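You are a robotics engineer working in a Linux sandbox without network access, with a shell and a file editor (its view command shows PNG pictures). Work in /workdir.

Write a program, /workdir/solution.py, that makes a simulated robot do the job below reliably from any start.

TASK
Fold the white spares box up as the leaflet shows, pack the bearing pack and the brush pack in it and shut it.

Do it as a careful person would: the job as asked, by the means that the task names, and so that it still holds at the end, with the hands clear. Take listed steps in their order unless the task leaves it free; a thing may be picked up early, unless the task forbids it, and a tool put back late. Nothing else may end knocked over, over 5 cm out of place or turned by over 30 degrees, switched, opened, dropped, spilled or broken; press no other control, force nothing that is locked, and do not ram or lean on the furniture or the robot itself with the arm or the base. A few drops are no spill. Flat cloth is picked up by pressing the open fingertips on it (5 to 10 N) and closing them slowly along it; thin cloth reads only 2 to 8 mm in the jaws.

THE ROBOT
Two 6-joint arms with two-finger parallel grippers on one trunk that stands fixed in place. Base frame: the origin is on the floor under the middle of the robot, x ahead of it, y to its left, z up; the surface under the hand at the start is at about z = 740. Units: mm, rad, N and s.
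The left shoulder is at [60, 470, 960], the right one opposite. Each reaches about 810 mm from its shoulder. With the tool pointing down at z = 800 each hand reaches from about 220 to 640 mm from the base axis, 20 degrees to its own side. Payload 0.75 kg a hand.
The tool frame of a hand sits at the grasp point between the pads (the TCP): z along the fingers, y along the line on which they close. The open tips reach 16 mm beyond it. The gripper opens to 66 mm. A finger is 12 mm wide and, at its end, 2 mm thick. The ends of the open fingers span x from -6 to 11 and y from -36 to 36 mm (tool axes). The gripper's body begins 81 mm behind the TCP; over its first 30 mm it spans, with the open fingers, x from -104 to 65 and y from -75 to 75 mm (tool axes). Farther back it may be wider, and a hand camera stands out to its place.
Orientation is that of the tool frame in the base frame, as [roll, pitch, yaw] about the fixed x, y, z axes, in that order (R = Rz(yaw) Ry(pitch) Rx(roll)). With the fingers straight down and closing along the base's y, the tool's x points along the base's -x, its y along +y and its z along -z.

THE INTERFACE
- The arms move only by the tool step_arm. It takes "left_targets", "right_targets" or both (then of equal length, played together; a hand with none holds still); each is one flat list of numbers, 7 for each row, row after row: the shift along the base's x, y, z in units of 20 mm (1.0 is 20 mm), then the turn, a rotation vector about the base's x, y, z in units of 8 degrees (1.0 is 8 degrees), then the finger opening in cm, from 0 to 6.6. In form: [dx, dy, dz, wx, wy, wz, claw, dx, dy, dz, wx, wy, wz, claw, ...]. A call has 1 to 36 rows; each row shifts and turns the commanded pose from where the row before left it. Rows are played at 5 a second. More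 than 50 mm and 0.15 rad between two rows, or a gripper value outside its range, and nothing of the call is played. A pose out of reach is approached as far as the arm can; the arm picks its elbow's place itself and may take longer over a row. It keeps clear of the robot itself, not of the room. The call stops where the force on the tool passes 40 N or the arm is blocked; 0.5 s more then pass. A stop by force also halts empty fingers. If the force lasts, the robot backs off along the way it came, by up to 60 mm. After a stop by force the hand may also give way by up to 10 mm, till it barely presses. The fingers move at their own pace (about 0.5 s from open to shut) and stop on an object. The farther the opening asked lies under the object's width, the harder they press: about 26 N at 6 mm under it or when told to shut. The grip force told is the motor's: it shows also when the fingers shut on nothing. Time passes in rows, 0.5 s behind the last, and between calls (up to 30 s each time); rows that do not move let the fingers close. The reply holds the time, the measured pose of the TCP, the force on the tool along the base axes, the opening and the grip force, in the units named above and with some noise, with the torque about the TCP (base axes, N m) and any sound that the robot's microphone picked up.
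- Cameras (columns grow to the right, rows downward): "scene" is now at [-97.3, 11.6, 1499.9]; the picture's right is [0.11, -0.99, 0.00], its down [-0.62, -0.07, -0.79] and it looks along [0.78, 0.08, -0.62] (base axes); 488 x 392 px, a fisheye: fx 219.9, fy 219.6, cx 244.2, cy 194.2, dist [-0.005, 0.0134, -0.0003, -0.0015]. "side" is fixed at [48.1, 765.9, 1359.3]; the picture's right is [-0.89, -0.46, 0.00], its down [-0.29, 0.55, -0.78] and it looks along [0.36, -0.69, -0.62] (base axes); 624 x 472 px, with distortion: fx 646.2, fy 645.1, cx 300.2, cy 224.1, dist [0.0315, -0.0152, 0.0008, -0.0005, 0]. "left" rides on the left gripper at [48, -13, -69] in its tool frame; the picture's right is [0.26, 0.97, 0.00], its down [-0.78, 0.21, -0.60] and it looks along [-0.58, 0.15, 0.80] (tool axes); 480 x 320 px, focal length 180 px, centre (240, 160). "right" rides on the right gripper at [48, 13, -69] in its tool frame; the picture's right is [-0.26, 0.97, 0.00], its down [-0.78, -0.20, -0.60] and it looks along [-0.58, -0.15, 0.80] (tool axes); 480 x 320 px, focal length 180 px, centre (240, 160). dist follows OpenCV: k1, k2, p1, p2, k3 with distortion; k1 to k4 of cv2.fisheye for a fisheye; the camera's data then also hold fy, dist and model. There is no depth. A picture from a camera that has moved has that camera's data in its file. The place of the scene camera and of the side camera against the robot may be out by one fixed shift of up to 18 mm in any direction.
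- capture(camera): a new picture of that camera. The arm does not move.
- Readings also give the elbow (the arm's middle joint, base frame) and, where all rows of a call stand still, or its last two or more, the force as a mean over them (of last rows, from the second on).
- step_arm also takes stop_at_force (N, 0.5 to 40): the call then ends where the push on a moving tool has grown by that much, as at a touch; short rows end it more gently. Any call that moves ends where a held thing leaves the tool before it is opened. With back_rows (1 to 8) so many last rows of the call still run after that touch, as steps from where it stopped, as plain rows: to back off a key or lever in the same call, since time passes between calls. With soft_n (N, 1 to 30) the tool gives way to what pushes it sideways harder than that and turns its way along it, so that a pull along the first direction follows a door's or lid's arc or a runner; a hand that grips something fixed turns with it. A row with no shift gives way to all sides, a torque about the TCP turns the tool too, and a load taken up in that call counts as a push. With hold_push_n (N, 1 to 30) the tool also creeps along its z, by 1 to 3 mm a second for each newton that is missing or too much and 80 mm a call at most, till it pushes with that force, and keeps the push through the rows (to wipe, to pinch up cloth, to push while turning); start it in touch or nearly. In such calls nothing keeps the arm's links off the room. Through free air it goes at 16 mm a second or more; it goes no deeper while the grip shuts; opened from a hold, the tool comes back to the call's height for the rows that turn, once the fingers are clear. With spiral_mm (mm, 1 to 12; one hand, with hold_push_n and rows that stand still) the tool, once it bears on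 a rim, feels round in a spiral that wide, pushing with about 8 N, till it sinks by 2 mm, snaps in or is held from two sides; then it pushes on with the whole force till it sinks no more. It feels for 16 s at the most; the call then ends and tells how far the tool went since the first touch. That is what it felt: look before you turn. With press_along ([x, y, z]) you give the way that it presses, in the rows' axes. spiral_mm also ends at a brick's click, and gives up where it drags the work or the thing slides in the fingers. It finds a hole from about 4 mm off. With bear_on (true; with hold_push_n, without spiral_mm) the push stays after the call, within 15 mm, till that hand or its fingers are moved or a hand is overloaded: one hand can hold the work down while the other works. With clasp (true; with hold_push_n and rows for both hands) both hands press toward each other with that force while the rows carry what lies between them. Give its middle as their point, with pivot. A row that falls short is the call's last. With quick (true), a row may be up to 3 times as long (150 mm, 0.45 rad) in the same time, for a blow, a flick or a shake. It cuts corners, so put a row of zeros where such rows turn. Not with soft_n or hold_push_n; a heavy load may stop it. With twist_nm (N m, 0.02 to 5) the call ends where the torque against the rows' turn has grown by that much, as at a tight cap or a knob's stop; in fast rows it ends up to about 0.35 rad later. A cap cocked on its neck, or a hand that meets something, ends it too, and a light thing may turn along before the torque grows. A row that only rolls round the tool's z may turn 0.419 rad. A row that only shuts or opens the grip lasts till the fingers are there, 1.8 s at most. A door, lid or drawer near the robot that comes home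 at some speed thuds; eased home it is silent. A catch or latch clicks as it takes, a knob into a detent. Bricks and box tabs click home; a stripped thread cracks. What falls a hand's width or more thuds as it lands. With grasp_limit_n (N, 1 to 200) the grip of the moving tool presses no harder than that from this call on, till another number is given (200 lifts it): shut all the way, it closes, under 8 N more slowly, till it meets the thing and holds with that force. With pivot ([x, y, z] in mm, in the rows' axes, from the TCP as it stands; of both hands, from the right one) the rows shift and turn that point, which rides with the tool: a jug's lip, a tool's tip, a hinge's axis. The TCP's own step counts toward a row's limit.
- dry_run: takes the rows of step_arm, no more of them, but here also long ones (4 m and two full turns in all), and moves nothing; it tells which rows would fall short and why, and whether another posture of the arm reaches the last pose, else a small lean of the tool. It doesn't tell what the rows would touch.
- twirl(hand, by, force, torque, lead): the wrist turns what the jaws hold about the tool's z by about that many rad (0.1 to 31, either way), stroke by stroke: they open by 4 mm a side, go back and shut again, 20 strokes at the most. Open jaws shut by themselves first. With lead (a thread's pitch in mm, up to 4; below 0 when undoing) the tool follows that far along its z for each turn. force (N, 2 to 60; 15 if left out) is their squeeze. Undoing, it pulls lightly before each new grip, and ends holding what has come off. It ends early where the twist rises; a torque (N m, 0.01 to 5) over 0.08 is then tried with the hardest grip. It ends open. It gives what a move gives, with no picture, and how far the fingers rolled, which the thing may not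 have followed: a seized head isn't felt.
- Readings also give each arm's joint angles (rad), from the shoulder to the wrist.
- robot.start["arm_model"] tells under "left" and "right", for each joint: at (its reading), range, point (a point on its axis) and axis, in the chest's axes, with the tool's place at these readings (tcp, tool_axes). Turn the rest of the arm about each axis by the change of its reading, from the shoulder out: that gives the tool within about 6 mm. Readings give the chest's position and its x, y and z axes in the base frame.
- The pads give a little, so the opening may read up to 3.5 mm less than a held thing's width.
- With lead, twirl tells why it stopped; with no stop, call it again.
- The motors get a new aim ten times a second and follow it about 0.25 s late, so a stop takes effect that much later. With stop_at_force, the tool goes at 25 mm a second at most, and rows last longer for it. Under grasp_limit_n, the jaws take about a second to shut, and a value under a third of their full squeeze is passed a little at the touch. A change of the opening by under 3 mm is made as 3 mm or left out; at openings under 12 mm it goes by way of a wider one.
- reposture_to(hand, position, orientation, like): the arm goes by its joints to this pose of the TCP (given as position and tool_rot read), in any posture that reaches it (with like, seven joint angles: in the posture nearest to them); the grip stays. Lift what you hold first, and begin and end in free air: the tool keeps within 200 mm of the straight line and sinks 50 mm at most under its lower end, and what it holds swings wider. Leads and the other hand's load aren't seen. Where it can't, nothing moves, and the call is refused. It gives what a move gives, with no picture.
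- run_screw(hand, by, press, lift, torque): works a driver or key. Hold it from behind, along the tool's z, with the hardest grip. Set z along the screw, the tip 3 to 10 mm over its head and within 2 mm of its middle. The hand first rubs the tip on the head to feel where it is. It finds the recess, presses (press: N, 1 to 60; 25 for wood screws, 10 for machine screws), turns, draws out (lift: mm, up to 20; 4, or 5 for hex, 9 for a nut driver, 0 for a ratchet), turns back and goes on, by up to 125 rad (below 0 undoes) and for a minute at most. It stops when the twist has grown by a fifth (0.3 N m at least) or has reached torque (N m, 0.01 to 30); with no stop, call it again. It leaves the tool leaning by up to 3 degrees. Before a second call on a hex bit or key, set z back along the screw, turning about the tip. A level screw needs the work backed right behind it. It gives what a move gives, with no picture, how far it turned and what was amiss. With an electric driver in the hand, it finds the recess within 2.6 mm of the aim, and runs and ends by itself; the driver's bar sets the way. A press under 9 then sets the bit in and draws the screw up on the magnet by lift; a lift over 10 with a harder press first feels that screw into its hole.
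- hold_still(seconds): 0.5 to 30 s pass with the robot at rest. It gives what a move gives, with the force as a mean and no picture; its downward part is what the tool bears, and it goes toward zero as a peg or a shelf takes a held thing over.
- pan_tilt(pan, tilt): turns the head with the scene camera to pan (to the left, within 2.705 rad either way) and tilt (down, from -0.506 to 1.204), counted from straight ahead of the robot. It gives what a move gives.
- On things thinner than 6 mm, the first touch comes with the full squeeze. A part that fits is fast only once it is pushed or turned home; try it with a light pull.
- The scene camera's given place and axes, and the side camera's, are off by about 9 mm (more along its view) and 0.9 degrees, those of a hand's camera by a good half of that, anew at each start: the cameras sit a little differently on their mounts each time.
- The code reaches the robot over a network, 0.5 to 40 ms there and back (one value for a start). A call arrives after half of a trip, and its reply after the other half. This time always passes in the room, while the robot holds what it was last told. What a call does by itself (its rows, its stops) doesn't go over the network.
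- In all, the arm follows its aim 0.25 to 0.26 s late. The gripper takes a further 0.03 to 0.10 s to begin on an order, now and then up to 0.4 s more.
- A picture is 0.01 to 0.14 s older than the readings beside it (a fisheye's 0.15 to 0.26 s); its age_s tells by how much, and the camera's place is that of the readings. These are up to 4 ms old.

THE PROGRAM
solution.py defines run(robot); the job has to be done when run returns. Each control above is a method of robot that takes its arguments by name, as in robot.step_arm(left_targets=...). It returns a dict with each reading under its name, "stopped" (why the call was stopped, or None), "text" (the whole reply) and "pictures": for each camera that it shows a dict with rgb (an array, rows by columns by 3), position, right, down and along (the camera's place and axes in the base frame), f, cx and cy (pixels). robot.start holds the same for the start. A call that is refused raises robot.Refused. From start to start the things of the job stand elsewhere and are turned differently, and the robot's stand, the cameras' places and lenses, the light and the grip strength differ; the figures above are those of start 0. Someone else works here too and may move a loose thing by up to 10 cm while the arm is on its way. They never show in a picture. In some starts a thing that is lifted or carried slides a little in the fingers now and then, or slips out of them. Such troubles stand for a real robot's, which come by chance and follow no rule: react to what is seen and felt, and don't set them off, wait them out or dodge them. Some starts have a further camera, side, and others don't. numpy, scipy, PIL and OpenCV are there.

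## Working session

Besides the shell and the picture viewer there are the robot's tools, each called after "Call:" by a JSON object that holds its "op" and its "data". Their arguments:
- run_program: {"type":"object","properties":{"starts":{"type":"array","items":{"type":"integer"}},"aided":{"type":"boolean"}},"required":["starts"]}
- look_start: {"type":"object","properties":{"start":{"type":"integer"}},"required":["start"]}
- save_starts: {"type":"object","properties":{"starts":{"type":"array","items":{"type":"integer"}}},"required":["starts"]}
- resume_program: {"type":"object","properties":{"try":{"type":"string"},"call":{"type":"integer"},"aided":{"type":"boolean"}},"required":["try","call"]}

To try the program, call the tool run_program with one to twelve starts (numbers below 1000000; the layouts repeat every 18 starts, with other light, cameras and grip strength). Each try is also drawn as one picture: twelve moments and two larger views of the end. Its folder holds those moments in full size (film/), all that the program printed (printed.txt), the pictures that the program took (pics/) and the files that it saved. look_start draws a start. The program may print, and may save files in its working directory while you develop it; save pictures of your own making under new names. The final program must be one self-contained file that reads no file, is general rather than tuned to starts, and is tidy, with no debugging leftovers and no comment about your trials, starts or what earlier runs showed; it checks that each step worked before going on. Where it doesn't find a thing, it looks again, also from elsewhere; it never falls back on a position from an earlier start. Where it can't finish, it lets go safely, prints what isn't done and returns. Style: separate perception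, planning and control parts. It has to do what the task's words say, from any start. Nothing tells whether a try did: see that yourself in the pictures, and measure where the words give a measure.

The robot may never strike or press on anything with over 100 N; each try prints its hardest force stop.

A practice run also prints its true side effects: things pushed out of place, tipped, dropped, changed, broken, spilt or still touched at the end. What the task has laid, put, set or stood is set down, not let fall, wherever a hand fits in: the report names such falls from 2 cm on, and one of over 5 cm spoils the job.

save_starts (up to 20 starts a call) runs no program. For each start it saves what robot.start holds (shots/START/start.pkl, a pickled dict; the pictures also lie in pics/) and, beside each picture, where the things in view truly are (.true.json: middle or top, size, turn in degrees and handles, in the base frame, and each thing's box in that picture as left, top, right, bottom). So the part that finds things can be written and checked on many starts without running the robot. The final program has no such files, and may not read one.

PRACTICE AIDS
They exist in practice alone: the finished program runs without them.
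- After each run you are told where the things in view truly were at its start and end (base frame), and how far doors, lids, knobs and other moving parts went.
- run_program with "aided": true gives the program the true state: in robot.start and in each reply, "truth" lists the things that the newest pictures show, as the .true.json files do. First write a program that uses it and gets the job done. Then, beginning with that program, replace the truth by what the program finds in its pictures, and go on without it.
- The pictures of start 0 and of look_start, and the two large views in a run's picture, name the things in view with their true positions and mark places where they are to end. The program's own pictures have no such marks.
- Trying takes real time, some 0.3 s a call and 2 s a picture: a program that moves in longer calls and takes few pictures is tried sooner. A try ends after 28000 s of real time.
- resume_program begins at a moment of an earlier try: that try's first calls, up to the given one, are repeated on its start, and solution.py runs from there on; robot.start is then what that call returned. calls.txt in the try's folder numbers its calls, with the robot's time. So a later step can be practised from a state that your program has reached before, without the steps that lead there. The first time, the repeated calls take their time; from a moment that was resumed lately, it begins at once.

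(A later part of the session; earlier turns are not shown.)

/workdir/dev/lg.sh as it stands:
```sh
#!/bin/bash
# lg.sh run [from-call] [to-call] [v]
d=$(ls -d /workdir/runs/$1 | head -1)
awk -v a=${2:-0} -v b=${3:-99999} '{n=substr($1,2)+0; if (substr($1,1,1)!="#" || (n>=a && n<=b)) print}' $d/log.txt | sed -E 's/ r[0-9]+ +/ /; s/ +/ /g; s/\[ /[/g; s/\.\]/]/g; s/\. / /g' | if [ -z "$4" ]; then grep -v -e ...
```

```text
truly, parts that move: white spares box left side turns from 90 (shut) to 0 (open) degrees: -0 at the start, -0 to 139.3 on the way, 89.7 at the end; white spares box left back ear turns from 90 (shut) to 0 (open) degrees: 0 at the start, -9.2 to 149.6 on the way, 89.5 at the end; white spares box back wall turns from 90 (shut) to 0 (open) degrees: -0 at the start, -1.9 to 90.5 on the way, 87.8 at the end; white spares box left front ear turns from 90 (shut) to 0 (open) degrees: -0 at the start, -9.3 to 149.7 on the way, 89.6 at the end; white spares box front wall turns from 90 (shut) to 0 (open) degrees: -0 at the start, -0.2 to 90.5 on the way, 89.5 at the end; white spares box wall top turns from 90 (shut) to 0 (open) degrees: -0 at the start, -0 to 94.9 on the way, 92.2 at the end; white spares box right side turns from 90 (shut) to 0 (open) degrees: -0 at the start, -0 to 143.2 on the way, 89.7 at the end; white spares box right back ear turns from 90 (shut) to 0 (open) degrees: 0 at the start, -18.9 to 153.3 on the way, 89.5 at the end
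The box is folded, packed and shut.

start 147: the program ran to its end; ended at 1321 s after 644 calls; force stops 0; side effects: none; picture: runs/064_start147/film.png
truly, at the start (base frame, mm): white spares box middle [428.0, 100.0, 741.0], turned -8.0 degrees; bearing pack middle [387.0, -228.0, 748.0], turned 28.0 degrees; white spares box inside top [428.0, 102.0, 743.0], turned -8.0 degrees; brush pack middle [562.0, -166.0, 748.0], turned -1.0 degrees; white spares box inner wall middle [405.0, -69.0, 741.0], turned to -0.0 degrees (shut 90.0, open 0.0); white spares box wall top middle [409.0, -39.0, 741.0], turned to -0.0 degrees (shut 90.0, open 0.0); white spares box left front ear middle [305.0, 9.0, 741.0], turned to -0.0 degrees (shut 90.0, open 0.0); white spares box front wall middle [413.0, -8.0, 741.0], turned to -0.0 degrees (shut 90.0, open 0.0); white spares box left side middle [320.0, 115.0, 741.0], turned to -0.0 degrees (shut 90.0, open 0.0); white spares box left back ear middle [334.0, 222.0, 741.0], turned to 0.0 degrees (shut 90.0, open 0.0); white spares box back wall middle [443.0, 209.0, 741.0], turned to -0.0 degrees (shut 90.0, open 0.0); white spares box right front ear middle [521.0, -21.0, 741.0], turned to -0.0 degrees (shut 90.0, open 0.0); white spares box left lid wing middle [360.0, 328.0, 741.0], turned to 0.0 degrees (shut 90.0, open 0.0); white spares box lid middle [457.0, 312.0, 741.0], turned to 0.0 degrees (shut 90.0, open 0.0); white spares box right side middle [536.0, 85.0, 741.0], turned to -0.0 degrees (shut 90.0, open 0.0); white spares box right back ear middle [550.0, 192.0, 741.0], turned to 0.0 degrees (shut 90.0, open 0.0)
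truly, at the end (base frame, mm): white spares box middle [384.0, -21.0, 741.0], turned -1.0 degrees; bearing pack middle [388.0, -44.0, 751.0], turned 0.0 degrees; white spares box inside top [384.0, -20.0, 743.0], turned -1.0 degrees; brush pack middle [390.0, 14.0, 751.0], turned -1.0 degrees; white spares box wall top middle [382.0, -100.0, 797.0], turned to 89.9 degrees (shut 90.0, open 0.0); white spares box left front ear middle [329.0, -98.0, 769.0], turned to 89.6 degrees (shut 90.0, open 0.0); white spares box front wall middle [382.0, -103.0, 769.0], turned to 89.5 degrees (shut 90.0, open 0.0); white spares box inner wall middle [382.0, -96.0, 769.0], turned to 89.4 degrees (shut 90.0, open 0.0); white spares box lid flap middle [382.0, -92.0, 770.0], turned to 86.2 degrees (shut 90.0, open 0.0); white spares box right front ear middle [434.0, -101.0, 769.0], turned to 89.6 degrees (shut 90.0, open 0.0); white spares box left back ear middle [333.0, 58.0, 769.0], turned to 90.0 degrees (shut 90.0, open 0.0); white spares box back wall middle [386.0, 61.0, 769.0], turned to 87.8 degrees (shut 90.0, open 0.0); white spares box right back ear middle [438.0, 55.0, 769.0], turned to 90.1 degrees (shut 90.0, open 0.0); white spares box left side middle [302.0, -19.0, 769.0], turned to 89.7 degrees (shut 90.0, open 0.0); white spares box left lid wing middle [309.0, -15.0, 773.0], turned to 95.0 degrees (shut 90.0, open 0.0); white spares box lid middle [384.0, -14.0, 794.0], turned to 93.6 degrees (shut 90.0, open 0.0)
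truly, parts that move: white spares box inner wall turns from 90 (shut) to 0 (open) degrees: -0 at the start, -0 to 123.7 on the way, 89.4 at the end; white spares box wall top turns from 90 (shut) to 0 (open) degrees: -0 at the start, -0 to 91.8 on the way, 89.9 at the end; white spares box left front ear turns from 90 (shut) to 0 (open) degrees: -0 at the start, -19.1 to 149.8 on the way, 89.6 at the end; white spares box front wall turns from 90 (shut) to 0 (open) degrees: -0 at the start, -0.2 to 90.5 on the way, 89.5 at the end; white spares box left side turns from 90 (shut) to 0 (open) degrees: -0 at the start, -0 to 143 on the way, 89.7 at the end; white spares box left back ear turns from 90 (shut) to 0 (open) degrees: 0 at the start, -19.1 to 152.2 on the way, 90 at the end; white spares box back wall turns from 90 (shut) to 0 (open) degrees: -0 at the start, -1.7 to 90.5 on the way, 87.8 at the end; white spares box right front ear turns from 90 (shut) to 0 (open) degrees: -0 at the start, -6.2 to 149.3 on the way, 89.6 at the end
The box is folded, packed and shut.

start 148: the program ran to its end; ended at 1807 s after 794 calls; force stops 1, the hardest at 40 N; side effects: none; picture: runs/064_start148/film.png
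truly, at the start (base frame, mm): white spares box middle [362.0, 61.0, 741.0], turned 32.0 degrees; bearing pack middle [280.0, -173.0, 748.0], turned 13.0 degrees; white spares box inside top [361.0, 62.0, 743.0], turned 32.0 degrees; brush pack middle [492.0, -196.0, 748.0], turned 31.0 degrees; white spares box back wall middle [304.0, 153.0, 741.0], turned to -0.0 degrees (shut 90.0, open 0.0); white spares box right back ear middle [397.0, 210.0, 741.0], turned to 0.0 degrees (shut 90.0, open 0.0); white spares box left back ear middle [213.0, 94.0, 741.0], turned to 0.0 degrees (shut 90.0, open 0.0); white spares box lid middle [248.0, 241.0, 741.0], turned to -0.0 degrees (shut 90.0, open 0.0); white spares box right side middle [455.0, 119.0, 741.0], turned to -0.0 degrees (shut 90.0, open 0.0); white spares box left front ear middle [327.0, -88.0, 741.0], turned to -0.0 degrees (shut 90.0, open 0.0); white spares box left side middle [270.0, 3.0, 741.0], turned to -0.0 degrees (shut 90.0, open 0.0); white spares box right lid wing middle [330.0, 297.0, 741.0], turned to 0.0 degrees (shut 90.0, open 0.0); white spares box left lid wing middle [164.0, 192.0, 741.0], turned to 0.0 degrees (shut 90.0, open 0.0); white spares box front wall middle [421.0, -32.0, 741.0], turned to -0.0 degrees (shut 90.0, open 0.0); white spares box right front ear middle [512.0, 28.0, 741.0], turned to -0.0 degrees (shut 90.0, open 0.0); white spares box wall top middle [437.0, -58.0, 741.0], turned to -0.0 degrees (shut 90.0, open 0.0)
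truly, at the end (base frame, mm): white spares box middle [387.0, 37.0, 741.0], turned -2.0 degrees; bearing pack middle [324.0, -370.0, 748.0], turned 0.0 degrees; white spares box inside top [387.0, 38.0, 743.0], turned -2.0 degrees; brush pack middle [459.0, -369.0, 748.0], turned 0.0 degrees; white spares box lid flap middle [397.0, 287.0, 897.0], turned to 23.0 degrees (shut 90.0, open 0.0); white spares box left lid wing middle [319.0, 210.0, 845.0], turned to 94.5 degrees (shut 90.0, open 0.0); white spares box lid middle [394.0, 218.0, 827.0], turned to -0.2 degrees (shut 90.0, open 0.0); white spares box right lid wing middle [484.0, 207.0, 842.0], turned to 51.1 degrees (shut 90.0, open 0.0); white spares box back wall middle [391.0, 139.0, 759.0], turned to 40.5 degrees (shut 90.0, open 0.0); white spares box left back ear middle [338.0, 117.0, 769.0], turned to 88.9 degrees (shut 90.0, open 0.0); white spares box right back ear middle [443.0, 112.0, 769.0], turned to 90.8 degrees (shut 90.0, open 0.0); white spares box wall top middle [384.0, -42.0, 797.0], turned to 87.1 degrees (shut 90.0, open 0.0); white spares box left side middle [306.0, 40.0, 769.0], turned to 89.2 degrees (shut 90.0, open 0.0); white spares box left front ear middle [332.0, -40.0, 769.0], turned to 89.6 degrees (shut 90.0, open 0.0); white spares box front wall middle [384.0, -45.0, 769.0], turned to 89.5 degrees (shut 90.0, open 0.0); white spares box inner wall middle [384.0, -38.0, 770.0], turned to 92.1 degrees (shut 90.0, open 0.0)
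truly, parts that move: white spares box back wall turns from 90 (shut) to 0 (open) degrees: -0 at the start, -1.7 to 90.5 on the way, 40.5 at the end; white spares box right back ear turns from 90 (shut) to 0 (open) degrees: 0 at the start, -19.5 to 154.2 on the way, 90.8 at the end; white spares box left back ear turns from 90 (shut) to 0 (open) degrees: 0 at the start, -14.4 to 150.5 on the way, 88.9 at the end; white spares box lid turns from 90 (shut) to 0 (open) degrees: -0 at the start, -3.4 to 14.4 on the way, -0.2 at the end; white spares box right side turns from 90 (shut) to 0 (open) degrees: -0 at the start, -0 to 143.3 on the way, 89 at the end; white spares box left front ear turns from 90 (shut) to 0 (open) degrees: -0 at the start, -14.5 to 150.1 on the way, 89.6 at the end; white spares box left side turns from 90 (shut) to 0 (open) degrees: -0 at the start, -0 to 141.7 on the way, 89.2 at the end; white spares box right lid wing turns from 90 (shut) to 0 (open) degrees: 0 at the start, 0 to 106.3 on the way, 51.1 at the end
Not done: folding the box, packing the bearing pack, packing the brush pack, shutting the box, drawing the hands back (the right lid wing doesn't stay up: it didn't stay).

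start 149: the program ran to its end; ended at 1480 s after 711 calls; force stops 1, the hardest at 40 N; side effects: none; picture: runs/064_start149/film.png
truly, at the start (base frame, mm): white spares box middle [464.0, 157.0, 741.0], turned 9.0 degrees; bearing pack middle [294.0, -107.0, 748.0], turned -16.0 degrees; white spares box inside top [463.0, 158.0, 743.0], turned 9.0 degrees; brush pack middle [549.0, -115.0, 748.0], turned -26.0 degrees; white spares box left side middle [356.0, 139.0, 741.0], turned to 0.0 degrees (shut 90.0, open 0.0); white spares box left back ear middle [339.0, 245.0, 741.0], turned to 0.0 degrees (shut 90.0, open 0.0); white spares box left front ear middle [374.0, 33.0, 741.0], turned to -0.0 degrees (shut 90.0, open 0.0); white spares box inner wall middle [492.0, -12.0, 741.0], turned to 0.0 degrees (shut 90.0, open 0.0); white spares box wall top middle [487.0, 18.0, 741.0], turned to 0.0 degrees (shut 90.0, open 0.0); white spares box back wall middle [446.0, 265.0, 741.0], turned to -0.0 degrees (shut 90.0, open 0.0); white spares box front wall middle [482.0, 49.0, 741.0], turned to -0.0 degrees (shut 90.0, open 0.0); white spares box left lid wing middle [331.0, 354.0, 741.0], turned to 0.0 degrees (shut 90.0, open 0.0); white spares box lid middle [429.0, 367.0, 741.0], turned to 0.0 degrees (shut 90.0, open 0.0); white spares box right side middle [571.0, 175.0, 741.0], turned to 0.0 degrees (shut 90.0, open 0.0); white spares box right back ear middle [554.0, 281.0, 741.0], turned to 0.0 degrees (shut 90.0, open 0.0); white spares box right front ear middle [589.0, 69.0, 741.0], turned to -0.0 degrees (shut 90.0, open 0.0)
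truly, at the end (base frame, mm): white spares box middle [390.0, -11.0, 741.0], turned 1.0 degrees; bearing pack middle [390.0, -32.0, 751.0], turned 1.0 degrees; white spares box inside top [390.0, -10.0, 743.0], turned 1.0 degrees; brush pack middle [389.0, 27.0, 751.0], turned 1.0 degrees; white spares box wall top middle [391.0, -90.0, 797.0], turned to 88.9 degrees (shut 90.0, open 0.0); white spares box left front ear middle [339.0, -90.0, 769.0], turned to 89.6 degrees (shut 90.0, open 0.0); white spares box front wall middle [391.0, -93.0, 769.0], turned to 89.5 degrees (shut 90.0, open 0.0); white spares box inner wall middle [391.0, -86.0, 769.0], turned to 90.4 degrees (shut 90.0, open 0.0); white spares box left back ear middle [337.0, 67.0, 769.0], turned to 89.5 degrees (shut 90.0, open 0.0); white spares box lid flap middle [391.0, -81.0, 768.0], turned to 85.5 degrees (shut 90.0, open 0.0); white spares box back wall middle [389.0, 71.0, 769.0], turned to 87.9 degrees (shut 90.0, open 0.0); white spares box right front ear middle [443.0, -89.0, 769.0], turned to 89.6 degrees (shut 90.0, open 0.0); white spares box right back ear middle [442.0, 68.0, 769.0], turned to 89.6 degrees (shut 90.0, open 0.0)
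truly, parts that move: white spares box left side turns from 90 (shut) to 0 (open) degrees: 0 at the start, 0 to 143.5 on the way, 89.7 at the end; white spares box left back ear turns from 90 (shut) to 0 (open) degrees: 0 at the start, -20.1 to 151.5 on the way, 89.5 at the end; white spares box left front ear turns from 90 (shut) to 0 (open) degrees: -0 at the start, -20.1 to 149.9 on the way, 89.6 at the end; white spares box inner wall turns from 90 (shut) to 0 (open) degrees: 0 at the start, 0 to 123.9 on the way, 90.4 at the end; white spares box wall top turns from 90 (shut) to 0 (open) degrees: 0 at the start, -0.1 to 91.2 on the way, 88.9 at the end; white spares box back wall turns from 90 (shut) to 0 (open) degrees: -0 at the start, -1.7 to 90.5 on the way, 87.9 at the end; white spares box front wall turns from 90 (shut) to 0 (open) degrees: -0 at the start, -0.2 to 90.5 on the way, 89.5 at the end; white spares box left lid wing turns from 90 (shut) to 0 (open) degrees: 0 at the start, 0 to 167.6 on the way, 99.5 at the end
The box is folded, packed and shut.

start 150: the program ran to its end; ended at 1329 s after 631 calls; force stops 0; side effects: none; picture: runs/064_start150/film.png
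truly, at the start (base frame, mm): white spares box middle [321.0, 182.0, 741.0], turned 12.0 degrees; bearing pack middle [273.0, -161.0, 748.0], turned 5.0 degrees; white spares box inside top [321.0, 183.0, 743.0], turned 12.0 degrees; brush pack middle [328.0, -88.0, 748.0], turned 12.0 degrees; white spares box right side middle [428.0, 205.0, 741.0], turned to -0.0 degrees (shut 90.0, open 0.0); white spares box back wall middle [298.0, 288.0, 741.0], turned to -0.0 degrees (shut 90.0, open 0.0); white spares box right back ear middle [405.0, 310.0, 741.0], turned to 0.0 degrees (shut 90.0, open 0.0); white spares box front wall middle [344.0, 75.0, 741.0], turned to -0.0 degrees (shut 90.0, open 0.0); white spares box right front ear middle [450.0, 99.0, 741.0], turned to -0.0 degrees (shut 90.0, open 0.0); white spares box inner wall middle [357.0, 15.0, 741.0], turned to -0.0 degrees (shut 90.0, open 0.0); white spares box left side middle [214.0, 158.0, 741.0], turned to -0.0 degrees (shut 90.0, open 0.0); white spares box wall top middle [351.0, 45.0, 741.0], turned to -0.0 degrees (shut 90.0, open 0.0); white spares box left back ear middle [192.0, 264.0, 741.0], turned to 0.0 degrees (shut 90.0, open 0.0); white spares box left front ear middle [237.0, 53.0, 741.0], turned to -0.0 degrees (shut 90.0, open 0.0); white spares box lid middle [276.0, 390.0, 741.0], turned to -0.0 degrees (shut 90.0, open 0.0); white spares box right lid wing middle [371.0, 414.0, 741.0], turned to 0.0 degrees (shut 90.0, open 0.0)
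truly, at the end (base frame, mm): white spares box middle [392.0, 7.0, 741.0], turned -5.0 degrees; bearing pack middle [314.0, -373.0, 748.0], turned 0.0 degrees; white spares box inside top [392.0, 9.0, 743.0], turned -5.0 degrees; brush pack middle [452.0, -372.0, 748.0], turned 0.0 degrees; white spares box lid flap middle [412.0, 256.0, 897.0], turned to 23.8 degrees (shut 90.0, open 0.0); white spares box left lid wing middle [316.0, 188.0, 841.0], turned to 50.2 degrees (shut 90.0, open 0.0); white spares box lid middle [407.0, 188.0, 827.0], turned to -0.3 degrees (shut 90.0, open 0.0); white spares box right lid wing middle [505.0, 183.0, 829.0], turned to 0.2 degrees (shut 90.0, open 0.0); white spares box left back ear middle [346.0, 90.0, 769.0], turned to 88.8 degrees (shut 90.0, open 0.0); white spares box back wall middle [400.0, 109.0, 759.0], turned to 40.6 degrees (shut 90.0, open 0.0); white spares box wall top middle [385.0, -71.0, 797.0], turned to 87.8 degrees (shut 90.0, open 0.0); white spares box left front ear middle [333.0, -67.0, 769.0], turned to 89.6 degrees (shut 90.0, open 0.0); white spares box front wall middle [385.0, -75.0, 769.0], turned to 89.5 degrees (shut 90.0, open 0.0); white spares box inner wall middle [386.0, -68.0, 770.0], turned to 91.5 degrees (shut 90.0, open 0.0); white spares box right back ear middle [451.0, 80.0, 769.0], turned to 90.1 degrees (shut 90.0, open 0.0); leaflet middle [687.0, 264.0, 873.0], turned -73.0 degrees
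truly, parts that move: white spares box right side turns from 90 (shut) to 0 (open) degrees: -0 at the start, -0 to 143.3 on the way, 89.1 at the end; white spares box back wall turns from 90 (shut) to 0 (open) degrees: -0 at the start, -2.2 to 90.5 on the way, 40.6 at the end; white spares box right back ear turns from 90 (shut) to 0 (open) degrees: 0 at the start, -19.2 to 153.4 on the way, 90.1 at the end; white spares box front wall turns from 90 (shut) to 0 (open) degrees: -0 at the start, -0.2 to 90.5 on the way, 89.5 at the end; white spares box right front ear turns from 90 (shut) to 0 (open) degrees: -0 at the start, -19.2 to 148.9 on the way, 89.6 at the end; white spares box inner wall turns from 90 (shut) to 0 (open) degrees: -0 at the start, -0 to 129.8 on the way, 91.5 at the end; white spares box left side turns from 90 (shut) to 0 (open) degrees: -0 at the start, -0 to 140.3 on the way, 89.1 at the end; white spares box wall top turns from 90 (shut) to 0 (open) degrees: -0 at the start, -0.1 to 89.3 on the way, 87.8 at the end
Not done: folding the box, packing the bearing pack, packing the brush pack, shutting the box, drawing the hands back (the left lid wing doesn't stay up: it didn't stay).

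start 151: the program ran to its end; ended at 1387 s after 670 calls; force stops 0; side effects: none; picture: runs/064_start151/film.png
truly, at the start (base frame, mm): white spares box middle [476.0, 82.0, 741.0], turned 12.0 degrees; bearing pack middle [326.0, -228.0, 748.0], turned 3.0 degrees; white spares box inside top [475.0, 83.0, 743.0], turned 12.0 degrees; brush pack middle [459.0, -205.0, 748.0], turned 6.0 degrees; white spares box left side middle [369.0, 59.0, 741.0], turned to -0.0 degrees (shut 90.0, open 0.0); white spares box left back ear middle [346.0, 164.0, 741.0], turned to 0.0 degrees (shut 90.0, open 0.0); white spares box back wall middle [453.0, 189.0, 741.0], turned to -0.0 degrees (shut 90.0, open 0.0); white spares box left front ear middle [392.0, -46.0, 741.0], turned to -0.0 degrees (shut 90.0, open 0.0); white spares box left lid wing middle [334.0, 273.0, 741.0], turned to 0.0 degrees (shut 90.0, open 0.0); white spares box lid middle [430.0, 290.0, 741.0], turned to 0.0 degrees (shut 90.0, open 0.0); white spares box front wall middle [499.0, -25.0, 741.0], turned to -0.0 degrees (shut 90.0, open 0.0); white spares box wall top middle [506.0, -55.0, 741.0], turned to -0.0 degrees (shut 90.0, open 0.0); white spares box inner wall middle [512.0, -85.0, 741.0], turned to -0.0 degrees (shut 90.0, open 0.0); white spares box right side middle [582.0, 105.0, 741.0], turned to -0.0 degrees (shut 90.0, open 0.0); white spares box right back ear middle [559.0, 210.0, 741.0], turned to 0.0 degrees (shut 90.0, open 0.0); white spares box right lid wing middle [526.0, 314.0, 741.0], turned to 0.0 degrees (shut 90.0, open 0.0)
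truly, at the end (base frame, mm): white spares box middle [388.0, -34.0, 741.0], turned 1.0 degrees; bearing pack middle [392.0, -54.0, 751.0], turned 2.0 degrees; white spares box inside top [388.0, -32.0, 743.0], turned 1.0 degrees; brush pack middle [386.0, 3.0, 751.0], turned 1.0 degrees; white spares box wall top middle [389.0, -112.0, 796.0], turned to 90.7 degrees (shut 90.0, open 0.0); white spares box left front ear middle [337.0, -113.0, 769.0], turned to 89.6 degrees (shut 90.0, open 0.0); white spares box front wall middle [389.0, -115.0, 769.0], turned to 89.5 degrees (shut 90.0, open 0.0); white spares box inner wall middle [389.0, -108.0, 769.0], turned to 88.6 degrees (shut 90.0, open 0.0); white spares box lid flap middle [389.0, -104.0, 768.0], turned to 85.7 degrees (shut 90.0, open 0.0); white spares box right front ear middle [441.0, -111.0, 769.0], turned to 89.6 degrees (shut 90.0, open 0.0); white spares box left back ear middle [334.0, 44.0, 769.0], turned to 89.5 degrees (shut 90.0, open 0.0); white spares box back wall middle [387.0, 49.0, 769.0], turned to 87.9 degrees (shut 90.0, open 0.0); white spares box left side middle [306.0, -35.0, 769.0], turned to 89.7 degrees (shut 90.0, open 0.0); white spares box left lid wing middle [315.0, -30.0, 773.0], turned to 100.3 degrees (shut 90.0, open 0.0); white spares box lid middle [388.0, -27.0, 794.0], turned to 94.1 degrees (shut 90.0, open 0.0); white spares box right back ear middle [439.0, 45.0, 769.0], turned to 90.0 degrees (shut 90.0, open 0.0)
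truly, parts that move: white spares box left side turns from 90 (shut) to 0 (open) degrees: -0 at the start, -0 to 139.8 on the way, 89.7 at the end; white spares box left back ear turns from 90 (shut) to 0 (open) degrees: 0 at the start, -10.5 to 151.3 on the way, 89.5 at the end; white spares box back wall turns from 90 (shut) to 0 (open) degrees: -0 at the start, -1.9 to 90.5 on the way, 87.9 at the end; white spares box left front ear turns from 90 (shut) to 0 (open) degrees: -0 at the start, -10.5 to 150.1 on the way, 89.6 at the end; white spares box left lid wing turns from 90 (shut) to 0 (open) degrees: 0 at the start, 0 to 168.2 on the way, 100.3 at the end; white spares box lid turns from 90 (shut) to 0 (open) degrees: 0 at the start, -0.7 to 94.1 on the way, 94.1 at the end; white spares box front wall turns from 90 (shut) to 0 (open) degrees: -0 at the start, -0.2 to 90.5 on the way, 89.5 at the end; white spares box wall top turns from 90 (shut) to 0 (open) degrees: -0 at the start, -0 to 92.9 on the way, 90.7 at the end
The box is folded, packed and shut.

start 152: the program ran to its end; ended at 1544 s after 700 calls; force stops 0; side effects: none; picture: runs/064_start152/film.png
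truly, at the start (base frame, mm): white spares box middle [402.0, 132.0, 741.0], turned -1.0 degrees; bearing pack middle [306.0, -244.0, 748.0], turned -44.0 degrees; white spares box inside top [402.0, 133.0, 743.0], turned -1.0 degrees; brush pack middle [502.0, -156.0, 748.0], turned 35.0 degrees; white spares box left side middle [293.0, 134.0, 741.0], turned to -0.0 degrees (shut 90.0, open 0.0); white spares box left front ear middle [290.0, 27.0, 741.0], turned to -0.0 degrees (shut 90.0, open 0.0); white spares box inner wall middle [398.0, -39.0, 741.0], turned to -0.0 degrees (shut 90.0, open 0.0); white spares box front wall middle [399.0, 23.0, 741.0], turned to -0.0 degrees (shut 90.0, open 0.0); white spares box left back ear middle [296.0, 242.0, 741.0], turned to 0.0 degrees (shut 90.0, open 0.0); white spares box wall top middle [399.0, -8.0, 741.0], turned to -0.0 degrees (shut 90.0, open 0.0); white spares box back wall middle [405.0, 241.0, 741.0], turned to -0.0 degrees (shut 90.0, open 0.0); white spares box right front ear middle [508.0, 22.0, 741.0], turned to -0.0 degrees (shut 90.0, open 0.0); white spares box right side middle [511.0, 129.0, 741.0], turned to -0.0 degrees (shut 90.0, open 0.0); white spares box left lid wing middle [309.0, 351.0, 741.0], turned to 0.0 degrees (shut 90.0, open 0.0); white spares box right back ear middle [514.0, 237.0, 741.0], turned to 0.0 degrees (shut 90.0, open 0.0); white spares box lid middle [407.0, 345.0, 741.0], turned to 0.0 degrees (shut 90.0, open 0.0)
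truly, at the end (base frame, mm): white spares box middle [390.0, 45.0, 741.0], turned -2.0 degrees; bearing pack middle [318.0, -373.0, 748.0], turned 0.0 degrees; white spares box inside top [390.0, 47.0, 743.0], turned -2.0 degrees; brush pack middle [456.0, -372.0, 748.0], turned -1.0 degrees; white spares box lid flap middle [397.0, 286.0, 906.0], turned to 26.2 degrees (shut 90.0, open 0.0); white spares box left lid wing middle [304.0, 217.0, 845.0], turned to 49.6 degrees (shut 90.0, open 0.0); white spares box lid middle [395.0, 223.0, 831.0], turned to 3.8 degrees (shut 90.0, open 0.0); white spares box right lid wing middle [494.0, 223.0, 833.0], turned to 0.1 degrees (shut 90.0, open 0.0); white spares box left back ear middle [340.0, 126.0, 769.0], turned to 87.3 degrees (shut 90.0, open 0.0); white spares box back wall middle [393.0, 148.0, 759.0], turned to 40.4 degrees (shut 90.0, open 0.0); white spares box right back ear middle [445.0, 122.0, 769.0], turned to 90.1 degrees (shut 90.0, open 0.0); white spares box left side middle [308.0, 48.0, 769.0], turned to 89.5 degrees (shut 90.0, open 0.0); white spares box wall top middle [387.0, -33.0, 796.0], turned to 92.3 degrees (shut 90.0, open 0.0); white spares box left front ear middle [335.0, -32.0, 769.0], turned to 89.6 degrees (shut 90.0, open 0.0); white spares box front wall middle [387.0, -37.0, 769.0], turned to 89.5 degrees (shut 90.0, open 0.0); white spares box inner wall middle [387.0, -30.0, 769.0], turned to 87.0 degrees (shut 90.0, open 0.0)
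truly, parts that move: white spares box left side turns from 90 (shut) to 0 (open) degrees: -0 at the start, -0 to 133.8 on the way, 89.5 at the end; white spares box left front ear turns from 90 (shut) to 0 (open) degrees: -0 at the start, -5.3 to 154.1 on the way, 89.6 at the end; white spares box inner wall turns from 90 (shut) to 0 (open) degrees: -0 at the start, -0 to 136.3 on the way, 87 at the end; white spares box front wall turns from 90 (shut) to 0 (open) degrees: -0 at the start, -0.2 to 90.5 on the way, 89.5 at the end; white spares box left back ear turns from 90 (shut) to 0 (open) degrees: 0 at the start, -2.5 to 147.7 on the way, 87.3 at the end; white spares box wall top turns from 90 (shut) to 0 (open) degrees: -0 at the start, -0 to 94.3 on the way, 92.3 at the end; white spares box back wall turns from 90 (shut) to 0 (open) degrees: -0 at the start, -1.9 to 90.5 on the way, 40.4 at the end; white spares box right front ear turns from 90 (shut) to 0 (open) degrees: -0 at the start, -30.7 to 149.2 on the way, 89.6 at the end
Not done: folding the box, packing the bearing pack, packing the brush pack, shutting the box, drawing the hands back (the left lid wing doesn't stay up: it didn't stay).

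start 153: the program ran to its end; ended at 1768 s after 771 calls; force stops 0; side effects: none; picture: runs/064_start153/film.png
truly, at the start (base frame, mm): white spares box middle [375.0, 45.0, 741.0], turned -5.0 degrees; bearing pack middle [303.0, -211.0, 748.0], turned 33.0 degrees; white spares box inside top [375.0, 47.0, 743.0], turned -5.0 degrees; brush pack middle [505.0, -218.0, 748.0], turned 4.0 degrees; white spares box left side middle [267.0, 56.0, 741.0], turned to -0.0 degrees (shut 90.0, open 0.0); white spares box left back ear middle [277.0, 163.0, 741.0], turned to 0.0 degrees (shut 90.0, open 0.0); white spares box left front ear middle [256.0, -51.0, 741.0], turned to -0.0 degrees (shut 90.0, open 0.0); white spares box back wall middle [386.0, 154.0, 741.0], turned to -0.0 degrees (shut 90.0, open 0.0); white spares box inner wall middle [359.0, -124.0, 741.0], turned to -0.0 degrees (shut 90.0, open 0.0); white spares box front wall middle [365.0, -63.0, 741.0], turned to -0.0 degrees (shut 90.0, open 0.0); white spares box wall top middle [362.0, -94.0, 741.0], turned to -0.0 degrees (shut 90.0, open 0.0); white spares box right front ear middle [473.0, -72.0, 741.0], turned to -0.0 degrees (shut 90.0, open 0.0); white spares box left lid wing middle [298.0, 270.0, 741.0], turned to 0.0 degrees (shut 90.0, open 0.0); white spares box right side middle [484.0, 35.0, 741.0], turned to -0.0 degrees (shut 90.0, open 0.0); white spares box lid middle [396.0, 258.0, 741.0], turned to 0.0 degrees (shut 90.0, open 0.0); white spares box right back ear middle [494.0, 142.0, 741.0], turned to 0.0 degrees (shut 90.0, open 0.0)
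truly, at the end (base frame, mm): white spares box middle [391.0, 36.0, 741.0], turned -1.0 degrees; bearing pack middle [329.0, -370.0, 748.0], turned 0.0 degrees; white spares box inside top [391.0, 38.0, 743.0], turned -1.0 degrees; brush pack middle [465.0, -367.0, 748.0], turned 0.0 degrees; white spares box lid flap middle [395.0, 290.0, 893.0], turned to 23.6 degrees (shut 90.0, open 0.0); white spares box left lid wing middle [318.0, 211.0, 843.0], turned to 94.2 degrees (shut 90.0, open 0.0); white spares box lid middle [394.0, 220.0, 824.0], turned to -0.4 degrees (shut 90.0, open 0.0); white spares box right lid wing middle [485.0, 211.0, 839.0], turned to 48.7 degrees (shut 90.0, open 0.0); white spares box back wall middle [392.0, 139.0, 759.0], turned to 39.3 degrees (shut 90.0, open 0.0); white spares box left back ear middle [340.0, 115.0, 769.0], turned to 90.2 degrees (shut 90.0, open 0.0); white spares box right back ear middle [444.0, 113.0, 769.0], turned to 90.6 degrees (shut 90.0, open 0.0); white spares box wall top middle [389.0, -42.0, 796.0], turned to 91.2 degrees (shut 90.0, open 0.0); white spares box left front ear middle [337.0, -41.0, 769.0], turned to 89.6 degrees (shut 90.0, open 0.0); white spares box left side middle [309.0, 38.0, 769.0], turned to 89.4 degrees (shut 90.0, open 0.0); white spares box front wall middle [389.0, -46.0, 769.0], turned to 89.5 degrees (shut 90.0, open 0.0); white spares box inner wall middle [389.0, -39.0, 769.0], turned to 88.1 degrees (shut 90.0, open 0.0)
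truly, parts that move: white spares box left side turns from 90 (shut) to 0 (open) degrees: -0 at the start, -0 to 144.4 on the way, 89.4 at the end; white spares box left back ear turns from 90 (shut) to 0 (open) degrees: 0 at the start, -22.5 to 153.5 on the way, 90.2 at the end; white spares box left front ear turns from 90 (shut) to 0 (open) degrees: -0 at the start, -22.6 to 149.7 on the way, 89.6 at the end; white spares box back wall turns from 90 (shut) to 0 (open) degrees: -0 at the start, -2.1 to 90.5 on the way, 39.3 at the end; white spares box inner wall turns from 90 (shut) to 0 (open) degrees: -0 at the start, -0.1 to 132.3 on the way, 88.1 at the end; white spares box front wall turns from 90 (shut) to 0 (open) degrees: -0 at the start, -0.2 to 90.5 on the way, 89.5 at the end; white spares box wall top turns from 90 (shut) to 0 (open) degrees: -0 at the start, -0.1 to 93.5 on the way, 91.2 at the end; white spares box right front ear turns from 90 (shut) to 0 (open) degrees: -0 at the start, -14.4 to 148.8 on the way, 89.6 at the end
Not done: folding the box, packing the bearing pack, packing the brush pack, shutting the box, drawing the hands back (the right lid wing doesn't stay up: it didn't stay).

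start 154: the program ran to its end; ended at 1860 s after 773 calls; force stops 0; side effects: none; picture: runs/064_start154/film.png
truly, at the start (base frame, mm): white spares box middle [417.0, 134.0, 741.0], turned -23.0 degrees; bearing pack middle [373.0, -210.0, 748.0], turned -40.0 degrees; white spares box inside top [417.0, 136.0, 743.0], turned -23.0 degrees; brush pack middle [493.0, -236.0, 748.0], turned 5.0 degrees; white spares box left side middle [316.0, 177.0, 741.0], turned to -0.0 degrees (shut 90.0, open 0.0); white spares box left front ear middle [274.0, 78.0, 741.0], turned to -0.0 degrees (shut 90.0, open 0.0); white spares box front wall middle [374.0, 33.0, 741.0], turned to -0.0 degrees (shut 90.0, open 0.0); white spares box left back ear middle [358.0, 276.0, 741.0], turned to 0.0 degrees (shut 90.0, open 0.0); white spares box wall top middle [362.0, 5.0, 741.0], turned to -0.0 degrees (shut 90.0, open 0.0); white spares box inner wall middle [350.0, -23.0, 741.0], turned to -0.0 degrees (shut 90.0, open 0.0); white spares box back wall middle [459.0, 235.0, 741.0], turned to -0.0 degrees (shut 90.0, open 0.0); white spares box right side middle [517.0, 91.0, 741.0], turned to -0.0 degrees (shut 90.0, open 0.0); white spares box right front ear middle [475.0, -8.0, 741.0], turned to -0.0 degrees (shut 90.0, open 0.0); white spares box right back ear middle [559.0, 191.0, 741.0], turned to 0.0 degrees (shut 90.0, open 0.0); white spares box left lid wing middle [411.0, 372.0, 741.0], turned to 0.0 degrees (shut 90.0, open 0.0); white spares box lid middle [500.0, 330.0, 741.0], turned to 0.0 degrees (shut 90.0, open 0.0)
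truly, at the end (base frame, mm): white spares box middle [388.0, 32.0, 741.0], turned 4.0 degrees; bearing pack middle [317.0, -373.0, 748.0], turned -1.0 degrees; white spares box inside top [388.0, 34.0, 743.0], turned 4.0 degrees; brush pack middle [459.0, -372.0, 748.0], turned 0.0 degrees; white spares box lid flap middle [370.0, 281.0, 897.0], turned to 25.2 degrees (shut 90.0, open 0.0); white spares box left lid wing middle [285.0, 198.0, 842.0], turned to 52.4 degrees (shut 90.0, open 0.0); white spares box lid middle [374.0, 213.0, 827.0], turned to -0.4 degrees (shut 90.0, open 0.0); white spares box right lid wing middle [466.0, 212.0, 842.0], turned to 49.5 degrees (shut 90.0, open 0.0); white spares box back wall middle [380.0, 134.0, 760.0], turned to 40.8 degrees (shut 90.0, open 0.0); white spares box left back ear middle [330.0, 106.0, 769.0], turned to 89.7 degrees (shut 90.0, open 0.0); white spares box right back ear middle [434.0, 114.0, 769.0], turned to 90.7 degrees (shut 90.0, open 0.0); white spares box wall top middle [394.0, -46.0, 796.0], turned to 91.6 degrees (shut 90.0, open 0.0); white spares box left front ear middle [341.0, -50.0, 769.0], turned to 89.6 degrees (shut 90.0, open 0.0); white spares box front wall middle [394.0, -50.0, 769.0], turned to 89.5 degrees (shut 90.0, open 0.0); white spares box left side middle [306.0, 26.0, 769.0], turned to 89.4 degrees (shut 90.0, open 0.0); white spares box inner wall middle [393.0, -42.0, 769.0], turned to 87.7 degrees (shut 90.0, open 0.0)
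truly, parts that move: white spares box left side turns from 90 (shut) to 0 (open) degrees: -0 at the start, -0 to 142.3 on the way, 89.4 at the end; white spares box left front ear turns from 90 (shut) to 0 (open) degrees: -0 at the start, -16.5 to 149.5 on the way, 89.6 at the end; white spares box front wall turns from 90 (shut) to 0 (open) degrees: -0 at the start, -0.2 to 90.5 on the way, 89.5 at the end; white spares box left back ear turns from 90 (shut) to 0 (open) degrees: 0 at the start, -16.4 to 151.9 on the way, 89.7 at the end; white spares box wall top turns from 90 (shut) to 0 (open) degrees: -0 at the start, -0.1 to 94 on the way, 91.6 at the end; white spares box inner wall turns from 90 (shut) to 0 (open) degrees: -0 at the start, -0 to 124.8 on the way, 87.7 at the end; white spares box back wall turns from 90 (shut) to 0 (open) degrees: -0 at the start, -1.7 to 90.5 on the way, 40.8 at the end; white spares box right side turns from 90 (shut) to 0 (open) degrees: -0 at the start, -0 to 142.6 on the way, 89.4 at the end
Not done: folding the box, packing the bearing pack, packing the brush pack, shutting the box, drawing the hands back (the right lid wing doesn't stay up: it didn't stay).

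start 155: the program ran to its end; ended at 1524 s after 685 calls; force stops 0; side effects: none; picture: runs/064_start155/film.png
truly, at the start (base frame, mm): white spares box middle [442.0, 63.0, 741.0], turned -8.0 degrees; bearing pack middle [268.0, -186.0, 748.0], turned 13.0 degrees; white spares box inside top [442.0, 64.0, 743.0], turned -8.0 degrees; brush pack middle [393.0, -234.0, 748.0], turned -9.0 degrees; white spares box left side middle [334.0, 78.0, 741.0], turned to -0.0 degrees (shut 90.0, open 0.0); white spares box left back ear middle [350.0, 185.0, 741.0], turned to 0.0 degrees (shut 90.0, open 0.0); white spares box inner wall middle [417.0, -106.0, 741.0], turned to -0.0 degrees (shut 90.0, open 0.0); white spares box left front ear middle [319.0, -28.0, 741.0], turned to -0.0 degrees (shut 90.0, open 0.0); white spares box back wall middle [458.0, 171.0, 741.0], turned to -0.0 degrees (shut 90.0, open 0.0); white spares box wall top middle [422.0, -76.0, 741.0], turned to -0.0 degrees (shut 90.0, open 0.0); white spares box front wall middle [426.0, -46.0, 741.0], turned to -0.0 degrees (shut 90.0, open 0.0); white spares box left lid wing middle [376.0, 291.0, 741.0], turned to 0.0 degrees (shut 90.0, open 0.0); white spares box right side middle [550.0, 47.0, 741.0], turned to -0.0 degrees (shut 90.0, open 0.0); white spares box lid middle [473.0, 274.0, 741.0], turned to 0.0 degrees (shut 90.0, open 0.0); white spares box right front ear middle [534.0, -60.0, 741.0], turned to -0.0 degrees (shut 90.0, open 0.0); white spares box right back ear middle [566.0, 153.0, 741.0], turned to 0.0 degrees (shut 90.0, open 0.0)
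truly, at the end (base frame, mm): white spares box middle [389.0, -30.0, 741.0], turned 1.0 degrees; bearing pack middle [392.0, -50.0, 751.0], turned 1.0 degrees; white spares box inside top [389.0, -28.0, 743.0], turned 1.0 degrees; brush pack middle [387.0, 7.0, 751.0], turned 1.0 degrees; white spares box wall top middle [391.0, -108.0, 797.0], turned to 88.6 degrees (shut 90.0, open 0.0); white spares box left front ear middle [338.0, -109.0, 769.0], turned to 89.6 degrees (shut 90.0, open 0.0); white spares box front wall middle [391.0, -112.0, 769.0], turned to 89.5 degrees (shut 90.0, open 0.0); white spares box inner wall middle [391.0, -104.0, 770.0], turned to 90.7 degrees (shut 90.0, open 0.0); white spares box lid flap middle [391.0, -100.0, 769.0], turned to 85.8 degrees (shut 90.0, open 0.0); white spares box right front ear middle [443.0, -107.0, 769.0], turned to 89.6 degrees (shut 90.0, open 0.0); white spares box left back ear middle [336.0, 48.0, 769.0], turned to 89.5 degrees (shut 90.0, open 0.0); white spares box back wall middle [388.0, 53.0, 769.0], turned to 87.8 degrees (shut 90.0, open 0.0); white spares box left side middle [308.0, -31.0, 769.0], turned to 89.7 degrees (shut 90.0, open 0.0); white spares box left lid wing middle [314.0, -27.0, 773.0], turned to 93.5 degrees (shut 90.0, open 0.0); white spares box lid middle [389.0, -23.0, 794.0], turned to 94.0 degrees (shut 90.0, open 0.0); white spares box right back ear middle [440.0, 50.0, 769.0], turned to 89.5 degrees (shut 90.0, open 0.0)
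truly, parts that move: white spares box left side turns from 90 (shut) to 0 (open) degrees: -0 at the start, -0 to 141.9 on the way, 89.7 at the end; white spares box left back ear turns from 90 (shut) to 0 (open) degrees: 0 at the start, -14.8 to 152.6 on the way, 89.5 at the end; white spares box inner wall turns from 90 (shut) to 0 (open) degrees: -0 at the start, -0 to 138.5 on the way, 90.7 at the end; white spares box left front ear turns from 90 (shut) to 0 (open) degrees: -0 at the start, -14.8 to 150 on the way, 89.6 at the end; white spares box back wall turns from 90 (shut) to 0 (open) degrees: -0 at the start, -1.8 to 90.5 on the way, 87.8 at the end; white spares box wall top turns from 90 (shut) to 0 (open) degrees: -0 at the start, -0 to 90.9 on the way, 88.6 at the end; white spares box front wall turns from 90 (shut) to 0 (open) degrees: -0 at the start, -0.2 to 90.5 on the way, 89.5 at the end; white spares box left lid wing turns from 90 (shut) to 0 (open) degrees: 0 at the start, 0 to 157.8 on the way, 93.5 at the end
The box is folded, packed and shut.
```

```bash
cd /workdir && ls && wc -l src/*.py && cat tmp/lgs.sh && ls runs | tail -15
```

```text
dev
old
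pics
runs
shots
solution.py
src
start0
tmp
  143 src/a_geometry.py
  146 src/a_model.py
  393 src/b_perception.py
  219 src/c_control.py
  565 src/d_planning.py
  531 src/e_job.py
 1997 total
#!/bin/bash
bash /workdir/dev/lg.sh "$@" | grep -v " fit " | sed -E 's/ (L|R|LF|RF|LB|RB|F|T|I)=-?[0-9]+(\/-?[0-9]+)?//g' | cut -c1-200
061_start120
062_start120
063_start120
064_start144
064_start145
064_start146
064_start147
064_start148
064_start149
064_start150
064_start151
064_start152
064_start153
064_start154
064_start155
```

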